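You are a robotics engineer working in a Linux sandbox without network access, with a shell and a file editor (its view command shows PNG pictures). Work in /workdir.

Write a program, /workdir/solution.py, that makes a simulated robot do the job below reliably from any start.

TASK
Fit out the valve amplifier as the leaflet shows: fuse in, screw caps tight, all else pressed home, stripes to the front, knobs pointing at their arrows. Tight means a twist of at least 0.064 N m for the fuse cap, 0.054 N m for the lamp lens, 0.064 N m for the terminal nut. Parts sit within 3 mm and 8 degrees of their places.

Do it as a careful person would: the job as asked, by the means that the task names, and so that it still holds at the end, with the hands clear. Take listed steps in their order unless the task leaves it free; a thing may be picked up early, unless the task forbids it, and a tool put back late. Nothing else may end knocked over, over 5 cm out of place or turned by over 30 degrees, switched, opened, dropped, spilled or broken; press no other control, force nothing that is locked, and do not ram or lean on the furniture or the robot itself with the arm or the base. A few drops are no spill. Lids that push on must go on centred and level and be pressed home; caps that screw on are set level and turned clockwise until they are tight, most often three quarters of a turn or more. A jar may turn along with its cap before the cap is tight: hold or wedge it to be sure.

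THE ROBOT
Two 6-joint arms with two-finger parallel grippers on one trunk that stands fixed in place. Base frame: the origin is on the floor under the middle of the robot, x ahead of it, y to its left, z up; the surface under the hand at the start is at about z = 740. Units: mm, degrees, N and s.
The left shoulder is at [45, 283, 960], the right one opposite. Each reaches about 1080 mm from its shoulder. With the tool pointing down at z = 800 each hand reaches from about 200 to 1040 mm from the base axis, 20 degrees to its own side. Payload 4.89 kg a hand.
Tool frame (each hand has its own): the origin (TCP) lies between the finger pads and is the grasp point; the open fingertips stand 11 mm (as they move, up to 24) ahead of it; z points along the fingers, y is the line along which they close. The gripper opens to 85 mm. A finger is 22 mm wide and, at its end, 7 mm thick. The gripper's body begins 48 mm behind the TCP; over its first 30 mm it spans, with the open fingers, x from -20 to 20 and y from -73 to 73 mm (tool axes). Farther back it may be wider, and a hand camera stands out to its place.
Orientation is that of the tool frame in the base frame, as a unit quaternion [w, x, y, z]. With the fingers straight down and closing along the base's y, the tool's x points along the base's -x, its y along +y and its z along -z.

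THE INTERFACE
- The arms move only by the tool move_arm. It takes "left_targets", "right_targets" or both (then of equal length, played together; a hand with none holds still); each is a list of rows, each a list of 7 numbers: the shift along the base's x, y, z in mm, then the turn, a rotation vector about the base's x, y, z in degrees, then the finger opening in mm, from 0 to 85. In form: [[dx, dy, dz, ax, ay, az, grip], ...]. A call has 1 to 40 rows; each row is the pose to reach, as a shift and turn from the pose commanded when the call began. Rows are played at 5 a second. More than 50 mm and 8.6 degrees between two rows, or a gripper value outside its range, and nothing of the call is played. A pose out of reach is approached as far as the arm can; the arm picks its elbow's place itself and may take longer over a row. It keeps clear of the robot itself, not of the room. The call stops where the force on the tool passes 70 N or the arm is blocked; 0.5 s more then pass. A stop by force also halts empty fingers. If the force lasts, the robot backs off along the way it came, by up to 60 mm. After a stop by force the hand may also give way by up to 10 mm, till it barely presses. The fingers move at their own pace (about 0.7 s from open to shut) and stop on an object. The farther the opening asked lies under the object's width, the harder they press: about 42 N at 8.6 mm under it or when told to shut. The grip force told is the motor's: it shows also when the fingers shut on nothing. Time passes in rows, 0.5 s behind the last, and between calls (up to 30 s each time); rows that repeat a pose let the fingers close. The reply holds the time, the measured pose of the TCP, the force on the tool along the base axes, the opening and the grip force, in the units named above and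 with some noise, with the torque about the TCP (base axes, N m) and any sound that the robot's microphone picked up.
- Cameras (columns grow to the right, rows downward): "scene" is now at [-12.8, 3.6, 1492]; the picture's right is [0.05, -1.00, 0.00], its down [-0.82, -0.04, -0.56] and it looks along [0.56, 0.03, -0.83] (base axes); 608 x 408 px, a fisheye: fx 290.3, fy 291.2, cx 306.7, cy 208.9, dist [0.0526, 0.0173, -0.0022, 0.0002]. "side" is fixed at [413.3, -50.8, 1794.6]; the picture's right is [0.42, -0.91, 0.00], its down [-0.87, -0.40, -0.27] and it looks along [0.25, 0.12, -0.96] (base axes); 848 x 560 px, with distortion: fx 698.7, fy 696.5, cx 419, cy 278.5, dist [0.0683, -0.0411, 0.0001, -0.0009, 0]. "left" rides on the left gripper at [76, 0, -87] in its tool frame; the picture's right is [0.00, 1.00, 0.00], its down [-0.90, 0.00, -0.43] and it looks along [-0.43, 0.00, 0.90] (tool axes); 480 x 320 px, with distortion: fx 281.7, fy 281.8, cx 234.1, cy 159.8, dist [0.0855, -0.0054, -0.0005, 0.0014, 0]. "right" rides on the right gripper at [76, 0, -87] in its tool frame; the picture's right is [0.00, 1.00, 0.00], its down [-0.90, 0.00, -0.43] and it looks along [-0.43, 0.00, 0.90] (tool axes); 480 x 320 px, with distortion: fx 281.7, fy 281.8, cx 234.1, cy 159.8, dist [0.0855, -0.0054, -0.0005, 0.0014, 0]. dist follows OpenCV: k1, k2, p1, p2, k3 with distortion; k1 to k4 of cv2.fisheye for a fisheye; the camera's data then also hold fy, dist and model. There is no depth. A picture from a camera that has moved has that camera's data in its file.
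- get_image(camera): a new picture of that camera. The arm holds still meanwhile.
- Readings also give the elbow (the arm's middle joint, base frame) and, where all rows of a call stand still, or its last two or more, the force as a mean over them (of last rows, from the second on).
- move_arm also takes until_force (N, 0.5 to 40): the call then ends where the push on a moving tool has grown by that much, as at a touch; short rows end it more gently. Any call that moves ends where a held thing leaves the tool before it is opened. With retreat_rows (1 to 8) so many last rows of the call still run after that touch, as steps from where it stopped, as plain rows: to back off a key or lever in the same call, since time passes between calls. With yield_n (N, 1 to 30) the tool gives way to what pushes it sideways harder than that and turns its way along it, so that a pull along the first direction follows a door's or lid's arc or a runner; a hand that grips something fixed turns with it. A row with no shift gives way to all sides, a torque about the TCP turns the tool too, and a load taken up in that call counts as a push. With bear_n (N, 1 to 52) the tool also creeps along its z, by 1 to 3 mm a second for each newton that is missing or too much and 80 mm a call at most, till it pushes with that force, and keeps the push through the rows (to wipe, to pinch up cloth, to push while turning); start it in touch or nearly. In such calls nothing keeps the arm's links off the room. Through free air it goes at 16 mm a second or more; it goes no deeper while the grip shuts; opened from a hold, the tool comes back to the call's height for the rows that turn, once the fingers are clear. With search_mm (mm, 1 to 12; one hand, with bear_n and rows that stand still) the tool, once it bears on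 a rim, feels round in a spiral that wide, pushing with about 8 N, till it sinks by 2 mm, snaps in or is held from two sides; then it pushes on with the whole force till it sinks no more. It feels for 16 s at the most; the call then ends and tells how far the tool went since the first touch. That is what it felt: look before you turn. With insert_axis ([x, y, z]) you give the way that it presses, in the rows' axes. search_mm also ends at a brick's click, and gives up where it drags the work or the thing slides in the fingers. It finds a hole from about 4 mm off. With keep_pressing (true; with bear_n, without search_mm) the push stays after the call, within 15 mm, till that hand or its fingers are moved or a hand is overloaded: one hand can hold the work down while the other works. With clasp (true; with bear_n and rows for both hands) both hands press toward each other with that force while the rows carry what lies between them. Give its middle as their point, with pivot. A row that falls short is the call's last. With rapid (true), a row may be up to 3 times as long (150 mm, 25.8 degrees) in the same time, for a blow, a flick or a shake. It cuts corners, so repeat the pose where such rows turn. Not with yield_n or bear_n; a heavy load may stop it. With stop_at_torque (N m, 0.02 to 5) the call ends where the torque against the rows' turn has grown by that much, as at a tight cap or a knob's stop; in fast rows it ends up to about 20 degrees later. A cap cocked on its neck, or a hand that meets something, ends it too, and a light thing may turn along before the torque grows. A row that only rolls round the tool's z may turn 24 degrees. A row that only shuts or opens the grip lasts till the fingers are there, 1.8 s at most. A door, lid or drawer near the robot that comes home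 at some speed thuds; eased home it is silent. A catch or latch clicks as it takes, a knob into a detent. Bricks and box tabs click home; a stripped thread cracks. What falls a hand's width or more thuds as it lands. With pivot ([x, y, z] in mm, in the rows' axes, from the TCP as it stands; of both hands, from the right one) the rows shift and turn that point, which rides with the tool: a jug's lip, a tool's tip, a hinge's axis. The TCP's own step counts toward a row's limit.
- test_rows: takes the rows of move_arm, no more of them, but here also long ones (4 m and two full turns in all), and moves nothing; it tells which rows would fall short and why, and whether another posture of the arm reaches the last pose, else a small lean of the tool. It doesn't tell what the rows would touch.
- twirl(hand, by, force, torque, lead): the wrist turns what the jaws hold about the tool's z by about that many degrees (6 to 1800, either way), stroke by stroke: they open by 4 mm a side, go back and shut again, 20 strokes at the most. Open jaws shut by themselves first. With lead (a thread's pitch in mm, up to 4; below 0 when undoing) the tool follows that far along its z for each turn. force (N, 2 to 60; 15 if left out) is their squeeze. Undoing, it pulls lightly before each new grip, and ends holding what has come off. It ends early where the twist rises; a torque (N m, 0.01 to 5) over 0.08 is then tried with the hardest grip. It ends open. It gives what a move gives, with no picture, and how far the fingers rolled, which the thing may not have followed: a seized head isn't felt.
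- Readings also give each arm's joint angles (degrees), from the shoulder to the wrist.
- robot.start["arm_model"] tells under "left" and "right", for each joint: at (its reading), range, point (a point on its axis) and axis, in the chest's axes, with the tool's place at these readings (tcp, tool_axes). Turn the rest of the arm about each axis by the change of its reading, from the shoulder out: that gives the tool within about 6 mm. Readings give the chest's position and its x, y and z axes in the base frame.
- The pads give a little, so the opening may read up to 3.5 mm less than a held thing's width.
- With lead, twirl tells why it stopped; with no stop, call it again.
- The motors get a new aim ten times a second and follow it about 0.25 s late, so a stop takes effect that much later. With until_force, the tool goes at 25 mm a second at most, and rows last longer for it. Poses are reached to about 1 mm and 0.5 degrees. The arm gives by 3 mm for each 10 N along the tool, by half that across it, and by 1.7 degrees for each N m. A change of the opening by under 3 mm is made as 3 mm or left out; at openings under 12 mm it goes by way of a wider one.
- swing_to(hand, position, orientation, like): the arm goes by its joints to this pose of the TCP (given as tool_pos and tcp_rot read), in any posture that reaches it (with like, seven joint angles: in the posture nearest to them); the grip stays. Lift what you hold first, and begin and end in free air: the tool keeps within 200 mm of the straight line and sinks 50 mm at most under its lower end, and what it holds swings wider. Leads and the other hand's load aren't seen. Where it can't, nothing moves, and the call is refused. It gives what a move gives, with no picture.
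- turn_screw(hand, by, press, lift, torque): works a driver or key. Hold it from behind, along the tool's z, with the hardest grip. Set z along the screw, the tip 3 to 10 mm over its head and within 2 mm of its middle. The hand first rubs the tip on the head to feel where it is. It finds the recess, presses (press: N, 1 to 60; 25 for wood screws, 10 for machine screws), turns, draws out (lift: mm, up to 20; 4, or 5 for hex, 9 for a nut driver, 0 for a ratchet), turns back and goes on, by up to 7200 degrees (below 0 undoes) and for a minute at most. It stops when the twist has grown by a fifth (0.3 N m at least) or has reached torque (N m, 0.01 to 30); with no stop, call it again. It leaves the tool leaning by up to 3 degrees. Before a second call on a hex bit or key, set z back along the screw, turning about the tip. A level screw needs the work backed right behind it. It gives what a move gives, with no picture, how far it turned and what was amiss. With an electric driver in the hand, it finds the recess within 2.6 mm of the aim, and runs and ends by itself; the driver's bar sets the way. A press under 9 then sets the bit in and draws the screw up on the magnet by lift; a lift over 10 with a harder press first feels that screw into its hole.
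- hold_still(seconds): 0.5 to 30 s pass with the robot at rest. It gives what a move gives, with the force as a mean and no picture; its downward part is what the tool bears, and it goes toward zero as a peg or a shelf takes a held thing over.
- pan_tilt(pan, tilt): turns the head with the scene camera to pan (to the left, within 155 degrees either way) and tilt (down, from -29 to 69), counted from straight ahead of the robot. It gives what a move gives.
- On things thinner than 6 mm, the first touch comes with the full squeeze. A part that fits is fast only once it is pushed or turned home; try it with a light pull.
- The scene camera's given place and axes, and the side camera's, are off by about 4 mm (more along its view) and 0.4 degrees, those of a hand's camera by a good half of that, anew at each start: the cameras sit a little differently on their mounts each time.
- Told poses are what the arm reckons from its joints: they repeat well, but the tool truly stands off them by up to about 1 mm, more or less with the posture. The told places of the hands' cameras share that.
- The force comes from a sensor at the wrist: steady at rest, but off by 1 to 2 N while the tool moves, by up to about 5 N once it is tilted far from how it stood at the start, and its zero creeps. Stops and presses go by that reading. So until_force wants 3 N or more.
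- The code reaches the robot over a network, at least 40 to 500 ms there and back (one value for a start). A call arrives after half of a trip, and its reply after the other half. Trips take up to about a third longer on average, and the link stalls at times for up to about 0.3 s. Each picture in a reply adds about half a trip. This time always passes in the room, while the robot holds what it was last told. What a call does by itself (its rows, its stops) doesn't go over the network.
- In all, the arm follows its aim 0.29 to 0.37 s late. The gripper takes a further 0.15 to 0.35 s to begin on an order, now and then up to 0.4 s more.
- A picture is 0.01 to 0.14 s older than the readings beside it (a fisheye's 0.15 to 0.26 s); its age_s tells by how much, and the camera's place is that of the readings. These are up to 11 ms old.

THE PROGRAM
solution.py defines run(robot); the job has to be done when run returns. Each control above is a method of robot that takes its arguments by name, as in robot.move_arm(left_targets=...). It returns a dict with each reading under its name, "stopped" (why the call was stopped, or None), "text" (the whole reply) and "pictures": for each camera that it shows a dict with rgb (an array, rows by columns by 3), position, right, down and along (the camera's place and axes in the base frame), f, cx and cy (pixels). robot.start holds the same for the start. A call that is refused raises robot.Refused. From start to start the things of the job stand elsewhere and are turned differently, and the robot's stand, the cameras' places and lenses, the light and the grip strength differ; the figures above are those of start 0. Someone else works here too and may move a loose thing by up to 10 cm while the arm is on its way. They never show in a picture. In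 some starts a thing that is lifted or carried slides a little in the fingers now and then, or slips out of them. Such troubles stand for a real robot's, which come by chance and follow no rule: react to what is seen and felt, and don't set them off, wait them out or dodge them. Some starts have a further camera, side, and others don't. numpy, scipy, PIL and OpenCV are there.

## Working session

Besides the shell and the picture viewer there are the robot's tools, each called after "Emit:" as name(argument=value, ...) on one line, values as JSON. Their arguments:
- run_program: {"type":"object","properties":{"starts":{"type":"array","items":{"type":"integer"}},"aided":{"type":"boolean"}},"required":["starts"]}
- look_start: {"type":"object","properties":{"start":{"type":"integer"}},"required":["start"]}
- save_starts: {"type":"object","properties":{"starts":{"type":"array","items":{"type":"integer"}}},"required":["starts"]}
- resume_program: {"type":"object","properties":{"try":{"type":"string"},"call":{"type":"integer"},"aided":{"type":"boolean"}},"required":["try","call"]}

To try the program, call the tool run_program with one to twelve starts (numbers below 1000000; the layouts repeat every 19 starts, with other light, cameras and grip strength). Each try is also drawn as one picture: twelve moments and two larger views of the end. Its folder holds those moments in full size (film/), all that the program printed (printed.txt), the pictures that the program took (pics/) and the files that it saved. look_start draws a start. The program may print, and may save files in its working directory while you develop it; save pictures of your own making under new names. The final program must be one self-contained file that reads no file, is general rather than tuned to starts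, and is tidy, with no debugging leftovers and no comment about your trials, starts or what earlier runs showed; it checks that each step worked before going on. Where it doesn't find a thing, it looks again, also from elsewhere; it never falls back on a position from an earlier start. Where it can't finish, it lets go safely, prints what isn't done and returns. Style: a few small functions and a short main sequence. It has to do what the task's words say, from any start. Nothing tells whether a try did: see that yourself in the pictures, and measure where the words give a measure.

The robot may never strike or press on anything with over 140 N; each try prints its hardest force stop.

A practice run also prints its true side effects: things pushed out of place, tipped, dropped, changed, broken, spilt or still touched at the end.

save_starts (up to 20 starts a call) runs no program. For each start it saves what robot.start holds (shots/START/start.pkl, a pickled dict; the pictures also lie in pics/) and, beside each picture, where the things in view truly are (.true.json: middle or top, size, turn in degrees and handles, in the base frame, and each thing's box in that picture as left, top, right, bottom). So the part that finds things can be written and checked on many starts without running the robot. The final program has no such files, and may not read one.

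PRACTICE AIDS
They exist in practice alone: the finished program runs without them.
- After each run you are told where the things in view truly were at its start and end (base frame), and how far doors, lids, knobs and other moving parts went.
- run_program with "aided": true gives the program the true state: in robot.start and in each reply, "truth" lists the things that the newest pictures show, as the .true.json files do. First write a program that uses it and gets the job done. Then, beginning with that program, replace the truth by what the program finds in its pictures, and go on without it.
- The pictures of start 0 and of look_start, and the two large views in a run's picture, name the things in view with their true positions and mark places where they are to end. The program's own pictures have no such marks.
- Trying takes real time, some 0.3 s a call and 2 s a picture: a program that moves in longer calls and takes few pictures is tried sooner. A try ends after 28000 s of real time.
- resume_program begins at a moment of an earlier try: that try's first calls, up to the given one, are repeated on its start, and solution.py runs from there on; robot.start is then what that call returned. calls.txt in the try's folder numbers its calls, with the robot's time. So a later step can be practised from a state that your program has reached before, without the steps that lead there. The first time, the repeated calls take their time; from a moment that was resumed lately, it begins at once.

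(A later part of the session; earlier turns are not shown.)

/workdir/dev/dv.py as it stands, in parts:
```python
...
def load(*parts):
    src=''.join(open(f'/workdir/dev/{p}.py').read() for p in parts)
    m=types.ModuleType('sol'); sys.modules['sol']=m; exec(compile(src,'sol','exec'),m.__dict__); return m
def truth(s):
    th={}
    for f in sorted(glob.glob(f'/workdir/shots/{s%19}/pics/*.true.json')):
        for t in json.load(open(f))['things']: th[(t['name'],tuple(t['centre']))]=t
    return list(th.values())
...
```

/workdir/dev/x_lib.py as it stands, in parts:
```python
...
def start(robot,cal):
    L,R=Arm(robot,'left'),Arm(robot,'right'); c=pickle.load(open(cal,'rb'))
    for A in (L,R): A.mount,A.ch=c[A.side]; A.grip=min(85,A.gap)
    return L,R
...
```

```bash
cd /workdir && cat dev/a_core.py dev/b_solid.py
```

```text
"""Fit out the valve amplifier, part by part, in the order of its leaflet.

Lengths are in mm, angles in degrees. A pose is a 4 x 4 matrix in the base frame.
A stance is [x, y, z, heading, lean] of a tool: the heading is the way its camera
faces, and the lean swings the fingers from straight down toward the heading.
"""
from dataclasses import dataclass, field
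from itertools import product

import cv2
import numpy as np
from scipy.ndimage import distance_transform_edt, gaussian_filter, maximum_filter
from scipy.optimize import least_squares
from scipy.signal import fftconvolve
from scipy.spatial import ConvexHull, cKDTree
from scipy.spatial.transform import Rotation

TABLE = 740.0
UP = np.array([0.0, 0.0, 1.0])


class Trouble(Exception):
    """A step went amiss and has to be looked at anew."""


# ---------------------------------------------------------------- geometry

def unit(v):
    return v / (np.linalg.norm(v, axis=-1, keepdims=True) + 1e-12)


def wrap(angle, period=360.0):
    return (angle + period / 2) % period - period / 2


def bearing(v):
    return np.degrees(np.arctan2(v[..., 1], v[..., 0]))


def spoke(angle):
    a = np.radians(angle)
    return np.stack([np.cos(a), np.sin(a), 0 * a], -1)


def pose(place=(0, 0, 0), turn=(0, 0, 0)):
    """The pose with this origin and this rotation vector."""
    m = np.eye(4)
    m[:3, :3] = Rotation.from_rotvec(np.array(turn, float), degrees=True).as_matrix()
    m[:3, 3] = place
    return m


def upright(place, yaw=0.0):
    return pose(place, (0, 0, yaw))


def inverse(m):
    return np.linalg.inv(m)


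def carry(m, points):
    return np.asarray(points, float) @ np.swapaxes(m[..., :3, :3], -1, -2) + (
        m[..., None, :3, 3] if m.ndim > 2 else m[:3, 3])


def turn_between(a, b):
    """The rotation vector that takes the axes of pose a to those of pose b."""
    return Rotation.from_matrix(b[..., :3, :3] @ a[:3, :3].T).as_rotvec(degrees=True)


def tool_pose(stance):
    stance = np.asarray(stance, float)
    ahead, lean = spoke(stance[..., 3]), np.radians(stance[..., 4:])
    m = np.zeros(stance.shape[:-1] + (4, 4))
    m[..., :3, 0] = -ahead * np.cos(lean) - UP * np.sin(lean)
    m[..., :3, 1] = spoke(stance[..., 3] + 90)
    m[..., :3, 2] = ahead * np.sin(lean) - UP * np.cos(lean)
    m[..., :3, 3] = stance[..., :3]
    m[..., 3, 3] = 1
    return m


def stance_of(tool):
    lean = np.degrees(np.arctan2(-tool[2, 0], -tool[2, 2]))
    return np.array([*tool[:3, 3], wrap(bearing(tool[:3, 1]) - 90), lean])


def between(start, end, step, turn):
    """Evenly spaced stances that follow start and finish with end."""
    way = np.asarray(end, float) - start
    count = max(1, int(np.ceil(max(np.linalg.norm(way[:3]) / step, np.linalg.norm(way[3:]) / turn))))
    return start + np.arange(1, count + 1)[:, None] / count * way


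# ---------------------------------------------------------------- solids and outlines

@dataclass
class Solid:
    """A box, or a cylinder round its z, given by its middle's pose and half its sizes."""
    at: np.ndarray
    half: np.ndarray
    round: bool = False

    def moved(self, by):
        return Solid(by @ self.at, self.half, self.round)

    def distance(self, points):
        q = np.abs((points - self.at[:3, 3]) @ self.at[:3, :3])
        if self.round:
            q = np.stack([np.hypot(q[..., 0], q[..., 1]), q[..., 2]], -1) - self.half[1:]
        else:
            q = q - self.half
        return np.linalg.norm(np.maximum(q, 0), axis=-1) + np.minimum(q.max(-1), 0)

    def corners(self, margin=0.0):
        if self.round:
            local = np.vstack([spoke(np.arange(0, 360, 20)) + UP * z for z in (-1, 1)])
        else:
            local = np.array(list(product((-1, 0, 1), repeat=3)))
        return carry(self.at, local * (self.half + margin))


def box(low, high):
    return Solid(pose(np.add(low, high) / 2), np.abs(np.subtract(high, low)) / 2)


def drum(radius, bottom, top, x=0.0, y=0.0):
    return Solid(pose((x, y, (bottom + top) / 2)), np.array([radius, radius, (top - bottom) / 2]), True)


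def clearance(solids, points, radii=0.0, enough=40.0):
    """How far each sphere stays from the nearest solid, counted up to enough."""
    room = np.full(points.shape[:-1], float(enough))
    flat = points.reshape(-1, 3)
    bounds = box(flat.min(0), flat.max(0))
    for solid in solids:
        if bounds.distance(solid.at[:3, 3]) < np.linalg.norm(solid.half) + np.max(radii) + enough:
            room = np.minimum(room, solid.distance(points) - radii)
    return room


def arc(centre, radius, angles, shade=0):
    """Outline rows: point, direction, and whether the right side is brighter (1) or darker (-1)."""
    angles = np.asarray(angles, float)
    return np.c_[centre + radius * spoke(angles), spoke(angles + 90), np.full(len(angles), shade)]


def line(start, end, count, shade=0):
    way = np.subtract(end, start)
    share = (np.arange(count)[:, None] + 0.5) / count
    return np.c_[start + share * way, np.tile([*unit(way), shade], (count, 1))]


def polygon(corners, spacing, shade=0):
    ends = zip(corners, np.roll(corners, -1, 0))
    return np.vstack([line(a, b, int(np.linalg.norm(b - a) / spacing) + 1, shade) for a, b in ends])


def rectangle(x, y, z):
    return np.array([(x, -y, z), (x, y, z), (-x, y, z), (-x, -y, z)], float)


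def lathe_outline(profile, eye):
    """The rims and flanks that show from eye of a round thing, given as (radius, height) from below."""
    corners = np.array([(0, profile[0][1]), *profile, (0, profile[-1][1])], float)
    normals = unit(np.diff(corners, axis=0)[:, ::-1] * [1, -1])
    angles, toward, away = np.arange(5.0, 360, 10), bearing(eye), max(np.hypot(*eye[:2]), 1e-6)
    offsets = normals[:, 1] * eye[2] - (normals * corners[:-1]).sum(1)
    faces = normals[:, :1] * away * np.cos(np.radians(angles - toward)) + offsets[:, None] > 0
    rows = []
    for i, (radius, height) in enumerate(profile):
        sharp = normals[i] @ normals[i + 1] < 0.6
        rows.append(arc(UP * height, radius, angles[faces[i] | faces[i + 1] if sharp else faces[i] ^ faces[i + 1]]))
    for low, high, normal, offset in zip(corners[1:], corners[2:], normals[1:], offsets[1:]):
        count = int(min((high[1] - low[1]) * np.hypot(*unit(eye)[:2]) / 1.6, 18))
        if count and abs(offset) < normal[0] * away:
            for side in np.array([-1, 1]) * np.degrees(np.arccos(-offset / normal[0] / away)):
                rows.append(line(*(r * spoke(toward + side) + UP * z for r, z in (low, high)), count))
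    return np.vstack(rows)


# ---------------------------------------------------------------- seeing

MOUNT = pose((75.6, 0, -86.8), (0, -25.43, 0)) @ pose(turn=(0, 0, 90))
SHIFTS, TURNS = np.eye(6)[:3], np.eye(6)[3:]
SLIDING = np.array([SHIFTS[0], SHIFTS[1], TURNS[2]])


def fingertip(gap):
    """How far the fingertips stand ahead of the TCP."""
    return np.sqrt(57.5 ** 2 - (gap / 2 - 5.7) ** 2) - 33.3


def finger_solids(gap):
    tip = fingertip(gap)
    pieces = [(11, 0, 7.5, 0, 38), (11, 0, 14, 6, 42), (14, 0, 33, 40, 60), (19, -gap / 2, 43, 58, 85)]
    return [box((-x, side * (gap / 2 + inner), tip - back), (x, side * (gap / 2 + outer), tip - front))
            for side in (-1, 1) for x, inner, outer, front, back in pieces]


class View:
    """A hand camera's picture, freed of lens distortion, and where it was taken from."""

    def __init__(self, picture, arm):
        self.arm, self.gap = arm, arm.gap
        axes = np.array([picture["right"], picture["down"], picture["along"]]).T
        self.tool = pose(arm.tool[:3, 3], Rotation.from_matrix(axes @ MOUNT[:3, :3].T).as_rotvec(degrees=True))
        self.lens = np.array([[picture["f"], 0, picture["cx"]], [0, picture["fy"], picture["cy"]], [0, 0, 1]])
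        height, width = picture["rgb"].shape[:2]
        u, v = cv2.initUndistortRectifyMap(self.lens, np.array(picture["dist"], float), None, self.lens,
                                           (width, height), cv2.CV_32FC1)
        rgb = picture["rgb"].astype(np.float32)
        self.rgb = cv2.GaussianBlur(cv2.remap(rgb, u, v, cv2.INTER_CUBIC, borderMode=cv2.BORDER_REPLICATE), (0, 0), 0.5)
        self.grain = 1.0 + 2 * np.median(np.linalg.norm(np.diff(self.rgb, axis=1), axis=-1))
        self.frame = (u > 2) & (u < width - 3) & (v > 2) & (v < height - 3)
        self.frame &= ~self.cover([s.moved(self.tool) for s in finger_solids(self.gap)], 1.5)

    @property
    def camera(self):
        return self.tool @ self.arm.mount

    @property
    def eye(self):
        return self.camera[:3, 3]

    def project(self, points, mount=None):
        camera = self.camera if mount is None else self.tool @ mount
        local = (points - camera[:3, 3]) @ camera[:3, :3]
        return local[..., :2] / np.maximum(local[..., 2:], 3) * self.lens.diagonal()[:2] + self.lens[:2, 2]

    def sample(self, uv):
        """Colours at pixel places, which come as rows by columns by 2."""
        return cv2.remap(self.rgb, uv.astype(np.float32), None, cv2.INTER_CUBIC, borderMode=cv2.BORDER_REPLICATE)

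    def cover(self, solids, margin=0.0):
        """The pixels that these solids fill."""
        mask = np.zeros(self.rgb.shape[:2], np.uint8)
        for solid in solids:
            hull = cv2.convexHull(self.project(solid.corners(margin)).round().astype(np.int32))
            cv2.fillConvexPoly(mask, hull, 1)
        return mask > 0

    def shows(self, points, hidden=None):
        u, v = np.moveaxis(self.project(points).round().astype(int), -1, 0)
        height, width = self.frame.shape
        clear = self.frame if hidden is None else self.frame & ~hidden
        return (u >= 0) & (u < width) & (v >= 0) & (v < height) & clear[v % height, u % width]

    def in_front(self, solids, point):
        """The pixels filled by those solids that may hide something at point."""
        ray = point + np.linspace(0, 1, 40)[:, None] ** 2 * (self.eye - point)
        return self.cover([s for s in solids if np.argmin(s.distance(ray)) > 0], 1.5)


class Trace:
    """How much of an edge a view shows beside each point of an outline."""
    STEP = 0.5

    def __init__(self, view, rows, place, reach, hidden):
        points = carry(place, rows[:, :3])
        shown = view.shows(points, hidden)
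        self.view, self.local, self.points = view, rows[shown, :3], points[shown]
        if not len(self.points):
            return
        self.uv = view.project(self.points)
        along = unit(view.project(self.points + 0.1 * rows[shown, 3:6] @ place[:3, :3].T) - self.uv)
        self.normal = along[:, ::-1] * [-1, 1]
        count = int(reach * view.lens[0, 0] / np.linalg.norm(view.eye - self.points.mean(0)) / self.STEP) + 4
        self.offsets = np.arange(-count, count + 1) * self.STEP
        across = np.arange(-count - 1, count + 2)[None, :, None] * self.STEP * self.normal[:, None]
        colour = sum(view.sample((self.uv + side * along)[:, None] + across) for side in (-1, 0, 1)) / 3
        change = colour[:, 2:] - colour[:, :-2]
        shade = rows[shown, 6:]
        self.change = np.linalg.norm(change, axis=-1) * (shade * change.sum(-1) >= 0)
        self.strength = self.change / (self.change + 2 * view.grain)

    def nearest(self, within):
        """Offset and strength of the best edge within so many pixels of each point."""
        left, mid, right = self.change[:, :-2], self.change[:, 1:-1], self.change[:, 2:]
        offset = self.offsets[1:-1] + self.STEP * (left - right) / np.minimum(2 * (left - 2 * mid + right), -1e-6)
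        strength = self.strength[:, 1:-1] * (mid >= left) * (mid > right)
        merit = strength * np.exp(-0.5 * (offset / within) ** 2)
        best = np.arange(len(mid)), merit.argmax(1)
        return np.where(merit[best] > 0.02, offset[best], 0), np.where(merit[best] > 0.02, strength[best], 0)

    def rates(self, place, moves):
        """Pixels by which each point crosses its edge for one unit of each move of the thing."""
        moved = [carry(nudged(place, 0.1 * move), self.local) for move in moves]
        return np.stack([((self.view.project(m) - self.uv) * self.normal).sum(1) * 10 for m in moved], 1)


def nudged(place, twist):
    """The pose after a shift and a turn about its own origin, both in base axes."""
    m = pose(turn=twist[3:]) @ place
    m[:3, 3] = place[:3, 3] + twist[:3]
    return m


def trace(views, outline, place, reach, hidden):
    traces = [Trace(v, outline(carry(inverse(place), v.eye)), place, reach, h) for v, h in zip(views, hidden)]
    return [t for t in traces if len(t.points) >= 6]


def fit(views, outline, place, moves, reach, solids=()):
    """Slide an outline onto the edges in the views, by up to reach units of each move.

    Returns the pose, the mean edge strength along the outline (0 to 1) and the number of points seen.
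    """
    hidden = [v.in_front(solids, place[:3, 3]) for v in views]
    lever = np.linalg.norm(outline(np.array([0, 100.0, 200]))[:, :3], axis=1).max()
    unit_size = np.linalg.norm(moves[:, :3], axis=1) + np.radians(np.linalg.norm(moves[:, 3:], axis=1)) * lever
    tries = np.random.default_rng(0).uniform(-1, 1, (60 * 3 ** min(len(moves), 4), len(moves)))
    for span in [s for s in (reach, reach / 3) if s > 1] + [0, 0, 0]:
        traces = trace(views, outline, place, 1.3 * span * np.linalg.norm(unit_size), hidden)
        if not traces:
            return place, 0.0, 0
        step = search_step(traces, place, moves, tries * span) if span else polish_step(traces, place, moves)
        place = nudged(place, step @ moves)
    found = [t.nearest(1.0) for t in trace(views, outline, place, 0, hidden)] or [([], [])]
    offset, strength = np.concatenate(found, 1)
    return place, np.sum(strength * np.exp(-(offset / 0.9) ** 2)) / max(len(offset), 1), len(offset)


def search_step(traces, place, moves, steps):
    total = np.zeros(len(steps))
    for t in traces:
        index = (t.rates(place, moves) @ steps.T - t.offsets[0]) / t.STEP + 0.5
        ridge = t.strength - 0.7 * cv2.blur(t.strength, (13, 1))
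        total += np.take_along_axis(ridge, index.astype(int).clip(0, len(t.offsets) - 1), 1).sum(0)
    return steps[total.argmax()]


def polish_step(traces, place, moves):
    rates = np.vstack([t.rates(place, moves) for t in traces])
    offset, strength = np.concatenate([t.nearest(1.2) for t in traces], 1)
    step = np.zeros(len(moves))
    for _ in range(4):
        weighted = rates.T * strength ** 2 / (1 + ((offset - rates @ step) / 0.5) ** 2)
        step = np.linalg.solve(weighted @ rates + 0.03 * np.eye(len(moves)), weighted @ offset)
    return step


def level_grid(low, high, z, pitch):
    x, y = np.meshgrid(np.arange(low[0], high[0], pitch), np.arange(low[1], high[1], pitch), indexing="ij")
    return np.stack([x, y, np.full_like(x, z)], -1)


def edge_field(views, grid, solids=()):
    """The edges that the views show in a level grid, as complex numbers: their strength, and twice their angle."""
    total, weights = 0, 0.02
    for view in views:
        colour = cv2.GaussianBlur(view.sample(view.project(grid)), (0, 0), 0.7)
        slope = cv2.Sobel(colour, -1, 0, 1) / 4 + 1j * cv2.Sobel(colour, -1, 1, 0) / 4
        shown = cv2.erode(view.shows(grid, view.cover(solids, 2)).astype(np.uint8), np.ones((5, 5)))
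        weight = shown * unit(view.eye - grid)[..., 2] ** 4
        total = total + weight * (slope ** 2).sum(-1) / ((np.abs(slope) ** 2).sum(-1) + (1.5 * view.grain) ** 2)
        weights = weights + weight
    return gaussian_filter(total / weights, 0.6).astype(np.complex64)


def sightings(edges, grid, rows, yaws, count, allowed=True):
    """The poses in the grid at which a flat outline best matches an edge field, with their scores."""
    pitch = grid[1, 0, 0] - grid[0, 0, 0]
    size = int(np.linalg.norm(rows[:, :2], axis=1).max() / pitch) + 1
    scores = []
    for yaw in yaws:
        cells = size - np.round(carry(upright(0, yaw), rows[:, :3])[:, :2] / pitch).astype(int)
        kernel = np.zeros((2 * size + 1,) * 2, np.complex64)
        np.add.at(kernel, tuple(cells.T), -np.exp(-2j * np.radians(bearing(rows[:, 3:5]) + yaw)) / len(rows))
        scores.append(fftconvolve(edges, kernel, "same").real * allowed)
    best, which = np.max(scores, 0), np.argmax(scores, 0)
    peaks = np.argwhere((best == maximum_filter(best, size)) & (best > 0.05))
    peaks = sorted(map(tuple, peaks), key=lambda cell: -best[cell])[:count]
    return [(upright(grid[cell], yaws[which[cell]]), best[cell]) for cell in peaks]


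def stereo_points(view, neighbours):
    """The points of textured surfaces on which two views from either side agree with this one."""
    def texture(v):
        grey = cv2.pyrDown(np.log(v.rgb.mean(-1) + 30))
        return (grey - cv2.blur(grey, (5, 1))) * cv2.erode(v.frame.astype(np.uint8), np.ones((5, 13)))[::2, ::2]

    def mean(image):
        return cv2.blur(image, (7, 5))

    half = np.diag([0.5, 0.5, 1.0])
    own, rays, depths = texture(view), inverse(half @ view.lens), 1 / np.linspace(1 / 750, 1 / 170, 140)
    energy, match = mean(own ** 2), np.ones((len(depths), *own.shape), np.float32)
    for other in neighbours:
        theirs, step = texture(other), inverse(other.camera) @ view.camera
        for layer, depth in zip(match, depths):
            plane = half @ other.lens @ (step[:3, :3] + np.outer(step[:3, 3], UP) / depth) @ rays
            seen = cv2.warpPerspective(theirs, plane, own.shape[::-1], flags=cv2.WARP_INVERSE_MAP | cv2.INTER_LINEAR)
            np.minimum(layer, mean(own * seen) / np.sqrt(np.abs(energy * mean(seen ** 2)) + 1e-8), out=layer)
    best = match.argmax(0)
    rival = np.where(np.abs(np.arange(len(depths))[:, None, None] - best) > 4, match, -1).max(0)
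    v, u = np.nonzero((match.max(0) > np.maximum(0.8, rival + 0.12)) & (np.abs(own) > 0.02))
    return carry(view.camera, np.c_[u, v, np.ones(len(u))] @ rays.T * depths[best[v, u], None])
```

```bash
cd /workdir && cat dev/c_things.py dev/d_arm.py dev/x_lib.py dev/dv.py mk.sh
```

```text
# ---------------------------------------------------------------- the chassis and the rack

PLATE_MOVES = SLIDING * [[1], [1], [0.4]]
DECK = 50.0
SHELF = 20.0
CIRCLE = np.arange(7.5, 360, 15)
RINGS = [(-88, -3, 20), (88, -3, 20), (0, 58, 19), (-48, 58, 15), (48, 58, 15)]
DECK_RINGS = np.vstack([arc((x, y, DECK), r, CIRCLE, shade) for x, y, outer in RINGS
                        for r, shade in ((outer, 1), (11.7, -1))])
DECK_MARKS = np.vstack([DECK_RINGS, polygon(rectangle(149.5, 89.5, DECK), 12, -1)])
CHASSIS = [box((-150, -90, 0), (150, 90, DECK)), drum(9, DECK, 72, -128, -62), drum(9, DECK, 61, -87, -62),
           *(drum(4, DECK, 65, x, -62) for x in (-42, 0, 42)), *(drum(5, DECK, 68, x, -62) for x in (87, 128)),
           *(drum(13, DECK, 57, x, -3) for x in (-29, 29)),
           *(box((side * 82, 47, DECK), (side * 146, 74, 106)) for side in (-1, 1)),
           *(box((side * 89, 33, DECK), (side * 139, 88, 100)) for side in (-1, 1))]
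RACK = box((-135, -62.5, 0), (135, 62.5, SHELF))
RACK_MARKS = np.vstack([polygon(rectangle(135, 62.5, SHELF), 6), *(arc((x, 34, SHELF), 8, CIRCLE) for x in (-35, 35))])


def find_plate(views, marks, solids=()):
    """The pose of a thing on the table whose level top carries these marks, and how well they showed."""
    grid = level_grid((300, -650), (1100, 650), TABLE + marks[0, 2], 2.5)
    seen = sightings(edge_field(views, grid, solids), grid, marks, np.arange(0, 360, 2), 3)
    fits = [fit(views, lambda eye: marks, nudged(place, [0, 0, -marks[0, 2], 0, 0, 0]), PLATE_MOVES, 6, solids)
            for place, _ in seen]
    return [(place, score, quality) for (place, quality, _), (_, score) in zip(fits, seen)]


def calibrate(views, chassis):
    """Find how the camera sits on its hand from views of the deck from all round; returns the chassis's pose."""
    arm, free = views[0].arm, np.vstack([SLIDING, SHIFTS[2]]) * [[1], [1], [0.3], [1]]
    for reach in (9, 2, 0):
        seen = [fit([view], lambda eye: DECK_MARKS, chassis, free, reach) for view in views]
        traces = [Trace(view, DECK_RINGS, place, 0, None) for view, (place, quality, _) in zip(views, seen) if quality > 0.4]
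        edges = [(t, *t.nearest(1.2)) for t in traces if len(t.points) > 20]
        if len(edges) < 4:
            raise Trouble("the deck did not show well enough to set up a camera")

        def guess(x, start=upright([*chassis[:2, 3], TABLE], bearing(chassis[:3, 0]))):
            return MOUNT @ pose(x[:3], x[3:6]), nudged(start, np.r_[x[6:9], 0, 0, x[9]])

        def misfit(x):
            mount, place = guess(x)
            off = np.concatenate([(((t.view.project(carry(place, t.local), mount) - t.uv) * t.normal).sum(1) - offset)
                                  * strength for t, offset, strength in edges])
            return np.r_[off / np.sqrt(1 + np.abs(off) / 0.3), x[:3] / 5, x[3:6] / 0.6, x[8] / 2]

        arm.mount, chassis = guess(least_squares(misfit, np.zeros(10)).x)
    return chassis


# ---------------------------------------------------------------- the arms

SPAN, ROLL = 812.0, 165.0


class Arm:
    """One arm: its readings, its reach and its plain moves."""

    def __init__(self, robot, side):
        self.robot, self.side = robot, side
        self.sign = 1 if side == "left" else -1
        self.shoulder = np.array(robot.start["chest position"]) + (60, 420 * self.sign, 0)
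        self.mount, self.grip = MOUNT, 85.0
        self.read(robot.start)

    def read(self, reply):
        w, x, y, z = reply[self.side + "_tcp_rot"]
        self.tool = pose(reply[self.side + "_tool_pos"], Rotation.from_quat([x, y, z, w]).as_rotvec(degrees=True))
        self.gap = reply[self.side + "_finger_gap"]
        self.force = np.array(reply[self.side + "_contact_force"])
        self.reply = reply
        return reply

    def links(self, tool):
        """Where the wrist's joints lie for tool poses, how far the arm spans and how far the hand rolls."""
        z = tool[..., :3, 2]
        wrist = tool[..., :3, 3] - 242 * z
        out = wrist - self.shoulder
        aside = np.degrees(np.arcsin(np.minimum(134 / np.hypot(out[..., 0], out[..., 1]), 1)))
        plane = bearing(out) + self.sign * aside
        across = spoke(plane + 90)
        stem = unit(np.cross(z, across))
        root = wrist - 100 * stem + self.sign * 134 * across
        roll = np.degrees(np.arctan2((tool[..., :3, 1] * stem).sum(-1), -(tool[..., :3, 0] * stem).sum(-1)))
        return wrist, stem, root, np.linalg.norm(root - self.shoulder, axis=-1), roll, plane

    def reaches(self, tool):
        *_, span, roll, _ = self.links(tool)
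        return (span < SPAN) & (span > 250) & (np.abs(roll) < ROLL)

    def unwound(self, stance):
        """The same stance, with its heading counted the way that the wrist really turns."""
        *_, roll, plane = self.links(tool_pose(stance))
        return np.r_[stance[:3], plane - roll + wrap(stance[3] - plane + roll), stance[4]]

    @property
    def stance(self):
        return self.unwound(stance_of(self.tool))

    def move(self, tools, grip=None, **options):
        """Play tool poses as the rows of one call; returns why it was stopped, if it was."""
        self.grip = self.grip if grip is None else float(np.clip(grip, 0, 85))
        tools = np.array(tools)
        shifts = np.round(tools[:, :3, 3] - self.tool[:3, 3])
        rows = np.c_[shifts, turn_between(self.tool, tools), np.full(len(tools), self.grip)]
        return self.read(self.robot.move_arm(**{self.side + "_targets": rows.tolist()}, **options))["stopped"]

    def look(self):
        return View(self.robot.get_image(camera=self.side)["pictures"][self.side], self)


import pickle, json, os
np.set_printoptions(precision=2, suppress=True, linewidth=170)
LOG=open('log.txt','w')
def log(*a): print(*a,file=LOG,flush=True)
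def go(A, st, grip=None, step=40):
    path=between(A.stance,A.unwound(np.array(st,float)),step,8)
    assert A.reaches(tool_pose(path)).all(),(st,A.links(tool_pose(path))[3:])
    for i in range(0,len(path),20):
        assert not A.move(tool_pose(path[i:i+20]),grip),A.reply['text']
    err=np.linalg.norm(A.tool[:3,3]-st[:3]); assert err<4,(err,A.reply['text'])
def exact(A,st,grip=None,step=15):
    go(A,st,grip,step); e=A.stance-A.unwound(np.array(st,float)); go(A,st); log('exact',A.stance-A.unwound(np.array(st,float)))
def pic(A,name):
    p=A.robot.get_image(camera=A.side)['pictures'][A.side]
    p.update(tool=A.tool,gap=A.gap,side=A.side,mount=A.mount)
    pickle.dump(p,open(name+'.pkl','wb')); return View(p,A)
def park(A): go(A,[280,640*A.sign,1080,A.sign*20,0])
def things(robot):
    tr={}
    for x in robot.start['truth']: tr[x['name'],tuple(x['centre'])]=x
    return list(tr.values())
def brief(A,tag):
    r=A.reply; s=A.side
    log(tag,'t',r['t'],A.stance,'F',A.force,'M',r[s+'_moment'],'gap',A.gap,r[s+'_grip_force'],'stop',(r['stopped'] or '')[:90],'|',{k:v for k,v in r.items() if not k.startswith(('left','right','chest','head')) and k not in('t','text','stopped','pictures','truth')})
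def setup(A,ch):
    vs=[]; out=bearing(ch[:3,3]-A.shoulder)
    for i,(h,lean,sx) in enumerate([(130,-25,0),(90,0,0),(0,0,50),(0,20,-50),(-90,0,0),(-130,-25,0)]):
        st=np.array([ch[0,3],ch[1,3],930,out+h,lean]); st[:3]+=ch[:3,0]*sx-spoke(st[3])*(lean*3+20)
        while not A.reaches(tool_pose(st)): st[:2]+=10*unit(A.shoulder[:2]-st[:2])
        if i==0: go(A,[*st[:2],1000,st[3],st[4]]) if A.reaches(tool_pose([*st[:2],1000,st[3],st[4]])) else None
        go(A,st); vs.append(pic(A,f'c_{A.side}{i}'))
    return calibrate(vs,ch)
DR={'fuse':[(3.1,0,32)],'fuse cap':[(9.3,0,26)],'lens':[(8.8,0,9)],'nut':[(8,0,15)],'knob':[(11.3,0,17)],'capacitor':[(13.5,0,54)],'can':[(15,0,58)],'driver':[(10.3,0,8)],'rectifier':[(17,0,20)],'output':[(17,0,24)]}
def outl(name): return lambda eye: np.vstack([drum_outline(*d,eye) for d in DR[name]])
def start(robot,cal):
    L,R=Arm(robot,'left'),Arm(robot,'right'); c=pickle.load(open(cal,'rb'))
    for A in (L,R): A.mount,A.ch=c[A.side]; A.grip=min(85,A.gap)
    return L,R
def over(A,p,h,z=960,grip=None):
    s=A.stance
    if np.linalg.norm(s[:2]-p[:2])>60 and s[2]<z: go(A,[*s[:2],z,s[3],s[4]])
    if np.linalg.norm(s[:2]-p[:2])>60: go(A,[*p[:2],max(z,p[2]),h,0],grip)
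    go(A,[*p[:3],h,0],grip)
def spot(A,name,place,hs,tag,up=75,moves=SHIFTS[:2]):
    vs=[]
    for h in hs:
        over(A,place[:3,3]+[0,0,up],h,grip=85); vs.append(pic(A,f'{tag}_{h}'))
    per=[fit([v],outl(name),place,moves,4) for v in vs]
    p,q,n=fit(vs,outl(name),place,moves,4); log(tag,'fit',p[:3,3],q,n,[(x[0]-p)[:3,3] for x in per]); return p
def refit(A,tag):
    v=pic(A,tag); p,q,n=fit([v],lambda e:DECK_MARKS,A.ch,SLIDING*[[1],[1],[.3]],3); log(tag,'chassis',(p-A.ch)[:3,3],wrap(bearing(p[:3,0])-bearing(A.ch[:3,0])),q,n); return p if n>40 else A.ch
def still(A,grip=None,n=3):
    A.grip=A.grip if grip is None else grip
    A.read(A.robot.move_arm(**{A.side+'_targets':[[0,0,0,0,0,0,A.grip]]*n}))
def steps(A,dz,n,limit=25):
    out=[]
    still(A); f0=np.array(A.reply[A.side+'_mean force'])
    for i in range(n):
        A.read(A.robot.move_arm(**{A.side+'_targets':[[0,0,dz,0,0,0,A.grip]]*3}))
        f=np.array(A.reply[A.side+'_mean force'])-f0; out.append(f'{A.tool[2,3]:.1f}:{f[2]:.1f}'+(f'({f[0]:.0f},{f[1]:.0f})' if np.hypot(*f[:2])>1.5 else ''))
        out+=[f'[{k}={v}]' for k,v in A.reply.items() if not k.startswith(('left','right','chest','head')) and k not in('t','text','stopped','pictures','truth')]
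        if abs(f[2])>limit: break
    log('   ',' '.join(out),A.tool[:2,3])
def rel(A,d,n=1,**o):
    A.read(A.robot.move_arm(**{A.side+'_targets':[[*(np.array(d)*(i+1)/n),0,0,0,A.grip] for i in range(n)]},**o))
def tw(A,**o):
    A.read(A.robot.twirl(hand=A.side,**o)); brief(A,f'twirl {o}'); A.grip=min(85,A.gap)

def poke(A,xy,top,h,limit=35,dz=-2):
    over(A,np.array([*xy,top+24+25]),h,grip=0); go(A,[*xy,top+24+4,h,0]); steps(A,dz,22,limit); rel(A,(0,0,60),3)
def lying(c,yaw,L):
    a=spoke(yaw); m=np.eye(4); m[:3,2]=a; m[:3,0]=UP; m[:3,1]=np.cross(a,UP); m[:3,3]=np.array(c)-a*L/2; return m
import sys,pickle,json,glob,os,types
import numpy as np, cv2
np.set_printoptions(precision=2,suppress=True,linewidth=170)
def load(*parts):
    src=''.join(open(f'/workdir/dev/{p}.py').read() for p in parts)
    m=types.ModuleType('sol'); sys.modules['sol']=m; exec(compile(src,'sol','exec'),m.__dict__); return m
def truth(s):
    th={}
    for f in sorted(glob.glob(f'/workdir/shots/{s%19}/pics/*.true.json')):
        for t in json.load(open(f))['things']: th[(t['name'],tuple(t['centre']))]=t
    return list(th.values())
def views(S,pat,arms):
    out=[]
    for f in sorted(glob.glob(pat)):
        p=pickle.load(open(f,'rb')); side=p.get('side','right')
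        a=arms.setdefault(side,types.SimpleNamespace(mount=S.MOUNT.copy(),side=side))
        a.tool=p['tool'] if 'tool' in p else S.pose(p['tcp'] if 'tcp' in p else p['position']-np.array([p['right'],p['down'],p['along']]).T@S.MOUNT[:3,:3].T@S.MOUNT[:3,3]); a.gap=p.get('gap',85)
        v=S.View(p,a); v.name=os.path.basename(f)[:-4]; out.append(v)
    return out
def draw(S,v,rows_places,sc=2,solids=(),crop=None):
    im=v.rgb[...,::-1].clip(0,255).astype(np.uint8).copy(); im[~v.frame]=im[~v.frame]//2+[0,0,50]
    im=cv2.resize(im,None,fx=sc,fy=sc,interpolation=cv2.INTER_CUBIC)
    for s in solids:
        cv2.polylines(im,[cv2.convexHull(((v.project(s.corners())+.5)*sc-.5).round().astype(np.int32))],True,(255,255,0),1)
    for o,pl in rows_places:
        r=o(S.carry(S.inverse(pl),v.eye)) if callable(o) else o
        for u in (v.project(S.carry(pl,r[:,:3]))+.5)*sc-.5:
            if abs(u).max()<1e4: cv2.circle(im,tuple((u*8).round().astype(int)),6,(0,255,0),-1,cv2.LINE_AA,3)
    if crop is not None:
        c=((v.project(np.array(crop[0],float))+.5)*sc); im=cv2.getRectSubPix(im,(crop[1],crop[1]),tuple(c.round()))
    im=np.ascontiguousarray(im[::-1,::-1]); cv2.putText(im,getattr(v,'name',''),(3,12),0,.45,(0,255,255)); return im
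def mont(ims,cols,out='/workdir/pics/a.png'):
    H=max(i.shape[0] for i in ims);W=max(i.shape[1] for i in ims)
    ims=[np.pad(i,((0,H-i.shape[0]),(0,W-i.shape[1]),(0,0))) for i in ims]
    while len(ims)%cols: ims.append(np.zeros_like(ims[0]))
    cv2.imwrite(out,np.vstack([np.hstack(ims[i:i+cols]) for i in range(0,len(ims),cols)]))
def survey(S,s):
    cal=pickle.load(open('/workdir/dev/cal.pkl','rb')); arms={}
    vs=views(S,f'/workdir/runs/008_start{s}/s_*.pkl',arms)
    for k,a in arms.items(): a.mount=cal[s,k][0]
    return vs,cal[s,'left'][1],arms
def mosaic(S,vs,z=740,pitch=1.,low=(330,-560),high=(1080,560),hid=None):
    g=S.level_grid(low,high,z,pitch); acc=0;W=1e-12
    for i,v in enumerate(vs):
        c,m=S.top_view(v,g,None if hid is None else hid[i]); d=v.eye-g; w=m*(d[...,2]/np.linalg.norm(d,axis=-1))**30
        acc=acc+c*w[...,None]; W=W+w
    return acc/W[...,None],g
def show(im): return np.ascontiguousarray(im[::-1,::-1,::-1].clip(0,255).astype(np.uint8))
def one(S,f):
    p=pickle.load(open(f,'rb')); v=views(S,f,{})[0]; v.arm.mount=p['mount']; return v
def rect(S,v,pl,half=16,k=8,gam=.6):
    g=S.level_grid((-half,-half),(half,half),0,1/k); im=v.sample(v.project(S.carry(pl,g)))
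    im=show(255*(im.clip(0,255)/255)**gam); cv2.putText(im,v.name,(2,12),0,.45,(0,255,255)); n=half*k
    cv2.line(im,(n,0),(n,2*n),(0,200,0)); cv2.line(im,(0,n),(2*n,n),(0,200,0)); return im
#!/bin/bash
cd /workdir/dev; cat $(for p in "$@"; do echo $p.py; done) > ../solution.py; python -c "compile(open('/workdir/solution.py').read(),'s','exec')"
```

```bash
cd /workdir && cat lst.py; python lst.py | cut -c1-220 | head -60; cat dev/exp_survey.py | head -70; ls runs/008_start0
```

```text
import json,glob,pickle
for s in range(19):
    th={}
    for f in sorted(glob.glob(f'shots/{s}/pics/*.true.json')):
        for t in json.load(open(f))['things']:
            th[(t['name'],tuple(t['centre']))]=t
    d=pickle.load(open(f'shots/{s}/start.pkl','rb'))
    print('START',s,list(d['pictures']),d['left_tool_pos'],d['right_tool_pos'],d['head pan, tilt'],d['chest position'])
    for k in sorted(th):
        t=th[k]; print('   ',t['name'],t['centre'],t['size'],t['yaw'],t['tilt'],{a:b for a,b in t.items() if a not in('name','centre','size','yaw','tilt','box','foot_top_z')} or '')
START 0 ['scene', 'right', 'left', 'side'] [508.0, 234.9, 1065.4] [556.7, -229.8, 1037.6] [2.8, 55.7] [-0.1, -0.1, 960.1]
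    amplifier chassis [644.0, 51.0, 793.0] [300.0, 180.0, 106.0] -106.0 0 
    cartridge fuse [595.0, 334.0, 760.0] [6.0, 6.0, 32.0] 90.0 0 
    driver valve [595.0, 266.0, 780.0] [21.0, 21.0, 60.0] 90.0 0 
    driver valve [665.0, 266.0, 780.0] [21.0, 21.0, 60.0] 90.0 0 
    filter capacitor [506.0, 273.0, 754.0] [27.0, 27.0, 65.0] 125.0 90 
    filter capacitor [807.0, 73.0, 754.0] [27.0, 27.0, 65.0] 50.0 90 
    fuse cap [751.0, -163.0, 753.0] [19.0, 19.0, 26.0] -111.0 0 
    lamp lens [831.0, -46.0, 749.0] [18.0, 18.0, 18.0] 180.0 0 
    output valve [805.0, 266.0, 807.0] [43.0, 43.0, 122.0] 90.0 0 
    output valve [805.0, 334.0, 807.0] [43.0, 43.0, 122.0] 90.0 0 
    pointer knob [691.0, -284.0, 748.0] [23.0, 23.0, 17.0] -111.0 0 
    pointer knob [803.0, -140.0, 748.0] [23.0, 23.0, 17.0] 160.0 0 
    pointer knob [804.0, -208.0, 748.0] [23.0, 23.0, 17.0] -62.0 0 
    rectifier valve [735.0, 266.0, 796.0] [34.0, 34.0, 100.0] 90.0 0 
    screening can [606.0, -193.0, 755.0] [30.0, 30.0, 58.0] -46.0 90 
    screening can [923.0, -148.0, 755.0] [30.0, 30.0, 58.0] 147.0 90 
START 1 ['scene', 'right', 'left', 'side'] [673.7, 245.2, 1018.4] [591.0, -290.7, 1011.0] [14.7, 60.8] [-0.1, -0.2, 960.1]
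    amplifier chassis [640.0, 45.0, 793.0] [300.0, 180.0, 106.0] -90.0 0 
    cartridge fuse [495.0, 334.0, 760.0] [6.0, 6.0, 32.0] 90.0 0 
    driver valve [495.0, 266.0, 780.0] [21.0, 21.0, 60.0] 90.0 0 
    driver valve [565.0, 266.0, 780.0] [21.0, 21.0, 60.0] 90.0 0 
    filter capacitor [498.0, 192.0, 754.0] [27.0, 27.0, 65.0] 126.0 90 
    filter capacitor [819.0, 307.0, 754.0] [27.0, 27.0, 65.0] 13.0 90 
    fuse cap [687.0, -150.0, 749.0] [19.0, 19.0, 26.0] -180.0 90 
    lamp lens [457.0, 87.0, 749.0] [18.0, 18.0, 18.0] -166.0 0 
    output valve [705.0, 266.0, 807.0] [43.0, 43.0, 122.0] 90.0 0 
    output valve [705.0, 334.0, 807.0] [43.0, 43.0, 122.0] 90.0 0 
    pointer knob [473.0, -61.0, 748.0] [23.0, 23.0, 17.0] -59.0 0 
    pointer knob [538.0, -236.0, 748.0] [23.0, 23.0, 17.0] 64.0 0 
    pointer knob [720.0, -194.0, 748.0] [23.0, 23.0, 17.0] 161.0 0 
    rectifier valve [635.0, 266.0, 796.0] [34.0, 34.0, 100.0] 90.0 0 
    screening can [431.0, -351.0, 755.0] [30.0, 30.0, 58.0] 48.0 90 
    screening can [480.0, -144.0, 755.0] [30.0, 30.0, 58.0] -162.0 90 
START 2 ['scene', 'right', 'left', 'side'] [541.3, 143.6, 1064.5] [525.4, -403.9, 1078.2] [-6.2, 47.7] [0.0, 0.1, 960.0]
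    amplifier chassis [690.0, -105.0, 793.0] [300.0, 180.0, 106.0] -90.0 0 
    cartridge fuse [545.0, 184.0, 760.0] [6.0, 6.0, 32.0] 90.0 0 
    driver valve [545.0, 116.0, 780.0] [21.0, 21.0, 60.0] 90.0 0 
    driver valve [615.0, 116.0, 780.0] [21.0, 21.0, 60.0] 90.0 0 
    filter capacitor [517.0, 37.0, 754.0] [27.0, 27.0, 65.0] -111.0 90 
    filter capacitor [924.0, 172.0, 754.0] [27.0, 27.0, 65.0] 172.0 90 
    fuse cap [640.0, -421.0, 753.0] [19.0, 19.0, 26.0] -61.0 0 
    lamp lens [527.0, -61.0, 749.0] [18.0, 18.0, 18.0] -36.0 0 
    output valve [755.0, 116.0, 807.0] [43.0, 43.0, 122.0] 90.0 0 
    output valve [755.0, 184.0, 807.0] [43.0, 43.0, 122.0] 90.0 0 
    pointer knob [609.0, -314.0, 748.0] [23.0, 23.0, 17.0] -92.0 0 
    pointer knob [672.0, -302.0, 748.0] [23.0, 23.0, 17.0] 53.0 0 
    pointer knob [685.0, -353.0, 748.0] [23.0, 23.0, 17.0] -122.0 0 
    rectifier valve [685.0, 116.0, 796.0] [34.0, 34.0, 100.0] 90.0 0 
    screening can [529.0, -293.0, 755.0] [30.0, 30.0, 58.0] -131.0 90 
    screening can [810.0, -188.0, 755.0] [30.0, 30.0, 58.0] -127.0 90 
START 3 ['scene', 'right', 'left', 'side'] [594.8, 382.8, 1053.6] [615.8, -162.3, 1016.4] [-0.1, 58.1] [-0.2, -0.1, 959.9]
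    amplifier chassis [640.0, 95.0, 793.0] [300.0, 180.0, 106.0] -90.0 0 
    cartridge fuse [462.0, 373.0, 760.0] [6.0, 6.0, 32.0] 91.0 0 
    driver valve [463.0, 305.0, 780.0] [21.0, 21.0, 60.0] 91.0 0 
    driver valve [533.0, 306.0, 780.0] [21.0, 21.0, 60.0] 91.0 0 
    filter capacitor [494.0, 216.0, 754.0] [27.0, 27.0, 65.0] -177.0 90 
    filter capacitor [827.0, 356.0, 754.0] [27.0, 27.0, 65.0] -41.0 90 
    fuse cap [608.0, -113.0, 749.0] [19.0, 19.0, 26.0] -124.0 90 
    lamp lens [494.0, -67.0, 749.0] [18.0, 18.0, 18.0] -86.0 0 
import pickle
CAMERA = np.array([[0, -.9031, -.4294, 75.6], [1, 0, 0, 0], [0, -.4294, .9031, -86.8], [0, 0, 0, 1]])
class Arm:
    def __init__(self, robot, side):
        self.robot, self.side = robot, side
        self.sign = 1 if side == "left" else -1
        self.shoulder = np.array([60, 420 * self.sign, 960.0])
        self.grip = 85.0
        self.read(robot.start)
    def read(self, reply):
        self.reply = reply
        w, x, y, z = reply[self.side + "_tcp_rot"]
        self.tool = pose(reply[self.side + "_tool_pos"], Rotation.from_quat([x, y, z, w]).as_rotvec(degrees=True))
        self.gap = reply[self.side + "_finger_gap"]
    def links(self, tool):
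        z = tool[..., :3, 2]
        wrist = tool[..., :3, 3] - 242 * z
        out = wrist - self.shoulder
        plane = bearing(out) + self.sign * np.degrees(np.arcsin(np.minimum(134 / np.hypot(out[..., 0], out[..., 1]), 1)))
        across = spoke(plane + 90)
        stem = unit(np.cross(z, across))
        root = wrist - 100 * stem + self.sign * 134 * across
        span = np.linalg.norm(root - self.shoulder, axis=-1)
        roll = np.degrees(np.arctan2((tool[..., :3, 1] * stem).sum(-1), -(tool[..., :3, 0] * stem).sum(-1)))
        return span, roll, plane
    def fix(self, st):
        st=np.array(st,float); span,roll,plane=self.links(tool_pose(st)); st[3]=plane-roll+wrap(st[3]-(plane-roll)); return st
    def ok(self, st):
        span,roll,plane=self.links(tool_pose(st)); return (span<812)&(abs(roll)<165)
    def go(self, st, grip=None, hold=0):
        if grip is not None: self.grip=grip
        path=between(self.fix(stance_of(self.tool)),self.fix(st),40,8)
        assert self.ok(path).all(),(st,self.links(tool_pose(path)))
        for i in range(0,len(path),20):
            T=tool_pose(path[i:i+20])
            rows=np.c_[T[:,:3,3]-self.tool[:3,3],turn_between(self.tool,T),np.full(len(T),self.grip)].tolist()
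            if i+20>=len(path): rows+=[rows[-1]]*hold
            self.read(self.robot.move_arm(**{self.side+'_targets':rows}))
            assert not self.reply['stopped'],self.reply['stopped']
        err=np.linalg.norm(self.tool[:3,3]-st[:3]); assert err<4,(err,self.reply['text'])
    def pic(self,name):
        p=self.robot.get_image(camera=self.side)['pictures'][self.side]
        p.update(tool=self.tool,gap=self.gap,side=self.side,joints=self.reply[self.side+'_joint angles'])
        pickle.dump(p,open(name+'.pkl','wb')); return p
def run(robot):
    L,R=Arm(robot,'left'),Arm(robot,'right')
    tr={}
    def add(t):
        for x in t: tr[x['name'],tuple(x['centre'])]=x
    add(robot.start['truth'])
    fuse=[t for t in tr.values() if t['name']=='driver valve']; c=np.mean([t['centre'] for t in fuse],0)
    S=np.array([c[0]+110,c[1]-221]); ch=[t for t in tr.values() if t['name']=='amplifier chassis'][0]['centre']
    park=lambda A:A.go([280,640*A.sign,1080,A.sign*20,0])
    park(L);park(R)
    robot.pan_tilt(pan=0,tilt=50)
    pickle.dump(robot.get_image(camera='scene')['pictures']['scene'],open('scene.pkl','wb'))
    for A,sts in ((L,[(-170,260,0),(-170,60,0),(10,80,-10),(20,300,0),(110,300,-70)]),(R,[(-170,-340,0),(-170,-140,0),(10,-120,10),(10,-340,0),(110,-300,70)])):
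        for i,(x,y,h) in enumerate(sts):
            st=np.array([S[0]+x,S[1]+y,1000,h,0.])
            while not A.ok(st): st[:2]+=10*unit(A.shoulder[:2]-st[:2])
            A.go(st); A.pic(f's_{A.side}{i}')
        out=bearing(np.array(ch)-A.shoulder)
        for i,(h,lean) in enumerate([(130,-25),(90,0),(0,0),(0,20),(-90,0),(-130,-25)]):
            st=np.array([ch[0],ch[1],930,out+h,lean]); st[:3]-=spoke(st[3])*(lean*3+20)
            while not A.ok(st): st[:2]+=10*unit(A.shoulder[:2]-st[:2])
            A.go(st); A.pic(f'c_{A.side}{i}')
        print(A.side,A.links(A.tool),A.reply[A.side+'_joint angles'])
        A.go([550,A.sign*150,1050,0,0]); park(A)
c_left0.pkl
c_left1.pkl
c_left2.pkl
c_left3.pkl
c_left4.pkl
c_left5.pkl
c_right0.pkl
c_right1.pkl
c_right2.pkl
c_right3.pkl
c_right4.pkl
c_right5.pkl
calls.txt
film
film.png
pics
printed.txt
s_left0.pkl
s_left1.pkl
s_left2.pkl
s_left3.pkl
s_left4.pkl
s_right0.pkl
s_right1.pkl
s_right2.pkl
s_right3.pkl
s_right4.pkl
scene.pkl
solution.py
```

View /workdir/start0/pics/000_side.png

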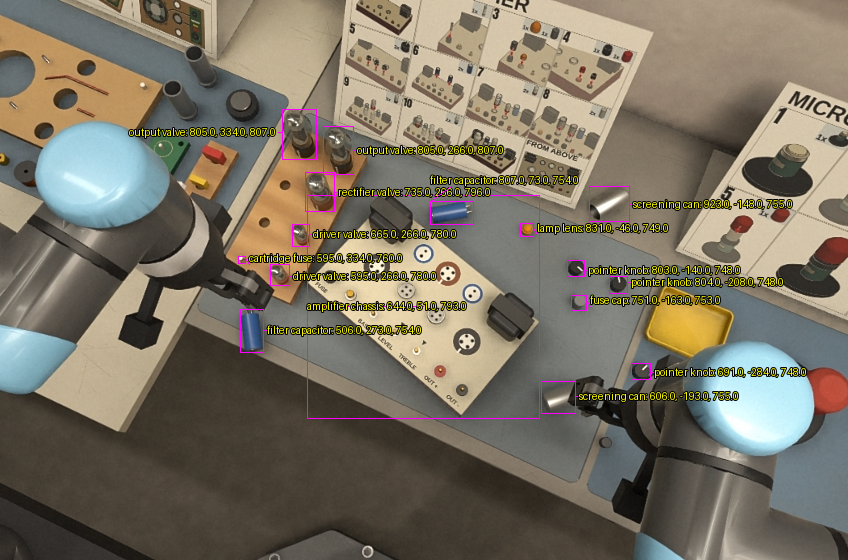

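View /workdir/start0/pics/000_scene.png

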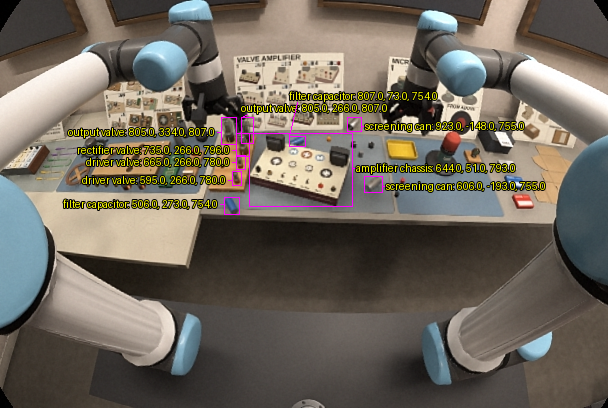

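```bash
cd /workdir && cat > dev/t11.py <<'E'
from dv import *
ab={'amplifier chassis':'CH','cartridge fuse':'fu','filter capacitor':'C','fuse cap':'fc','lamp lens':'le','pointer knob':'k','screening can':'can'}
for s in range(19):
    d=pickle.load(open(f'/workdir/shots/{s}/start.pkl','rb'))
    o=[]
    for t in sorted(truth(s),key=lambda t:t['name']):
        n=t['name']
        if 'valve' in n: continue
        c=t['centre']; o.append(f"{ab.get(n,n)}({c[0]:.0f},{c[1]:.0f}"+(f"|{t['yaw']:.0f}" if t['tilt'] or n.startswith('ampl') else '')+')')
    print(s,'side' if 'side' in d['pictures'] else '',' '.join(o))
E
cd dev && python t11.py; cat ../runs/008_start0/printed.txt | head -40
```

```text
0 side CH(644,51|-106) fu(595,334) C(807,73|50) C(506,273|125) fc(751,-163) le(831,-46) k(803,-140) k(691,-284) k(804,-208) can(923,-148|147) can(606,-193|-46)
1 side CH(640,45|-90) fu(495,334) C(819,307|13) C(498,192|126) fc(687,-150|-180) le(457,87) k(720,-194) k(538,-236) k(473,-61) can(431,-351|48) can(480,-144|-162)
2 side CH(690,-105|-90) fu(545,184) C(924,172|172) C(517,37|-111) fc(640,-421) le(527,-61) k(672,-302) k(685,-353) k(609,-314) can(810,-188|-127) can(529,-293|-131)
3 side CH(640,95|-90) fu(462,373) C(494,216|-177) C(827,356|-41) fc(608,-113|-124) le(494,-67) k(664,-114) k(766,-187) k(681,-159) can(415,-157|-67) can(518,-256|153)
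4 side CH(640,95|-90) fu(496,373) C(413,366|163) C(473,75|-73) fc(499,-178) le(687,-137) k(636,-97) k(696,-179) k(590,-136) can(508,-114|-87) can(443,-88|-104)
5 side CH(690,95|-90) fu(584,384) C(478,327|27) C(479,191|43) fc(557,-191) le(616,-124) k(699,-85) k(706,-152) k(664,-156) can(629,-265|71) can(761,-130|87)
6 side CH(765,-103|-172) fu(631,180) C(974,192|94) C(562,-31|36) fc(747,-448|84) le(576,-348) k(692,-247) k(927,-352) k(788,-354) can(588,-263|-39) can(854,-328|77)
7 side CH(690,95|-90) fu(565,368) C(478,357|129) C(485,44|-180) fc(545,-189) le(547,32) k(705,-124) k(560,-138) k(556,-11) can(783,-158|-13) can(545,-290|139)
8 side CH(645,0|-159) fu(545,284) C(549,166|-100) C(624,170|-90) fc(591,-211) le(551,-193) k(780,-172) k(733,-170) k(714,-255) can(530,-251|18) can(788,-246|-117)
9 side CH(562,34|-157) fu(485,318) C(437,214|-128) C(767,308|0) fc(535,-140) le(763,-57) k(640,-178) k(633,-237) k(528,-194) can(716,-233|-175) can(524,-320|129)
10 side CH(640,-55|-90) fu(495,234) C(459,-7|-151) C(490,71|-44) fc(498,-374|80) le(766,-165) k(713,-278) k(667,-287) k(556,-255) can(457,-132|-174) can(495,-249|-139)
11 side CH(708,-57|-92) fu(545,234) C(504,27|126) C(462,165|-169) fc(632,-314) le(506,-49) k(708,-279) k(577,-321) k(691,-328) can(544,-190|58) can(779,-300|140)
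12 side CH(685,72|-91) fu(545,334) C(521,16|82) C(456,139|97) fc(690,-241) le(563,-292) k(559,-179) k(695,-201) k(630,-189) can(525,-93|-99) can(764,-154|-36)
13 side CH(740,45|-90) fu(629,325) C(557,135|-102) C(542,311|122) fc(757,-141) le(802,-165) k(743,-184) k(747,-231) k(578,-111) can(624,-171|-98) can(570,43|143)
14 side CH(711,57|99) fu(545,334) C(479,98|22) C(491,233|24) fc(499,-227) le(526,-19) k(809,-150) k(672,-196) k(676,-138) can(618,-324|-136) can(523,-133|-123)
15 side CH(618,-34|-2) fu(495,234) C(687,100|-120) C(436,177|175) fc(510,-318|-160) le(621,-315) k(723,-187) k(747,-250) k(577,-225) can(588,-174|-4) can(540,-420|-3)
16 side CH(777,58|96) fu(595,334) C(573,4|27) C(933,330|-141) fc(738,-130) le(632,83) k(728,-186) k(842,-238) k(560,-144) can(591,-238|-54) can(920,-228|-4)
17 side CH(740,-5|-90) fu(595,284) C(531,112|-169) C(545,8|-41) fc(599,-231) le(691,-270) k(718,-196) k(825,-234) k(660,-222) can(572,-428|-98) can(536,-219|131)
18 side CH(744,53|8) fu(645,284) C(785,284) C(561,218|99) fc(801,-191) le(863,-187) k(905,-224) k(776,-247) k(702,-243) can(654,-173|68) can(785,-130|-107)
left (np.float64(516.1272451336764), np.float64(134.10989321167617), np.float64(-30.884412597723482)) [30.9, 23.9, 0.0, 101.8, 143.0, 108.3, -134.2]
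right (np.float64(573.7532465762475), np.float64(109.44544994445037), np.float64(16.67499942027094)) [16.7, 29.2, 0.0, 91.0, 128.3, 66.4, 109.4]
```

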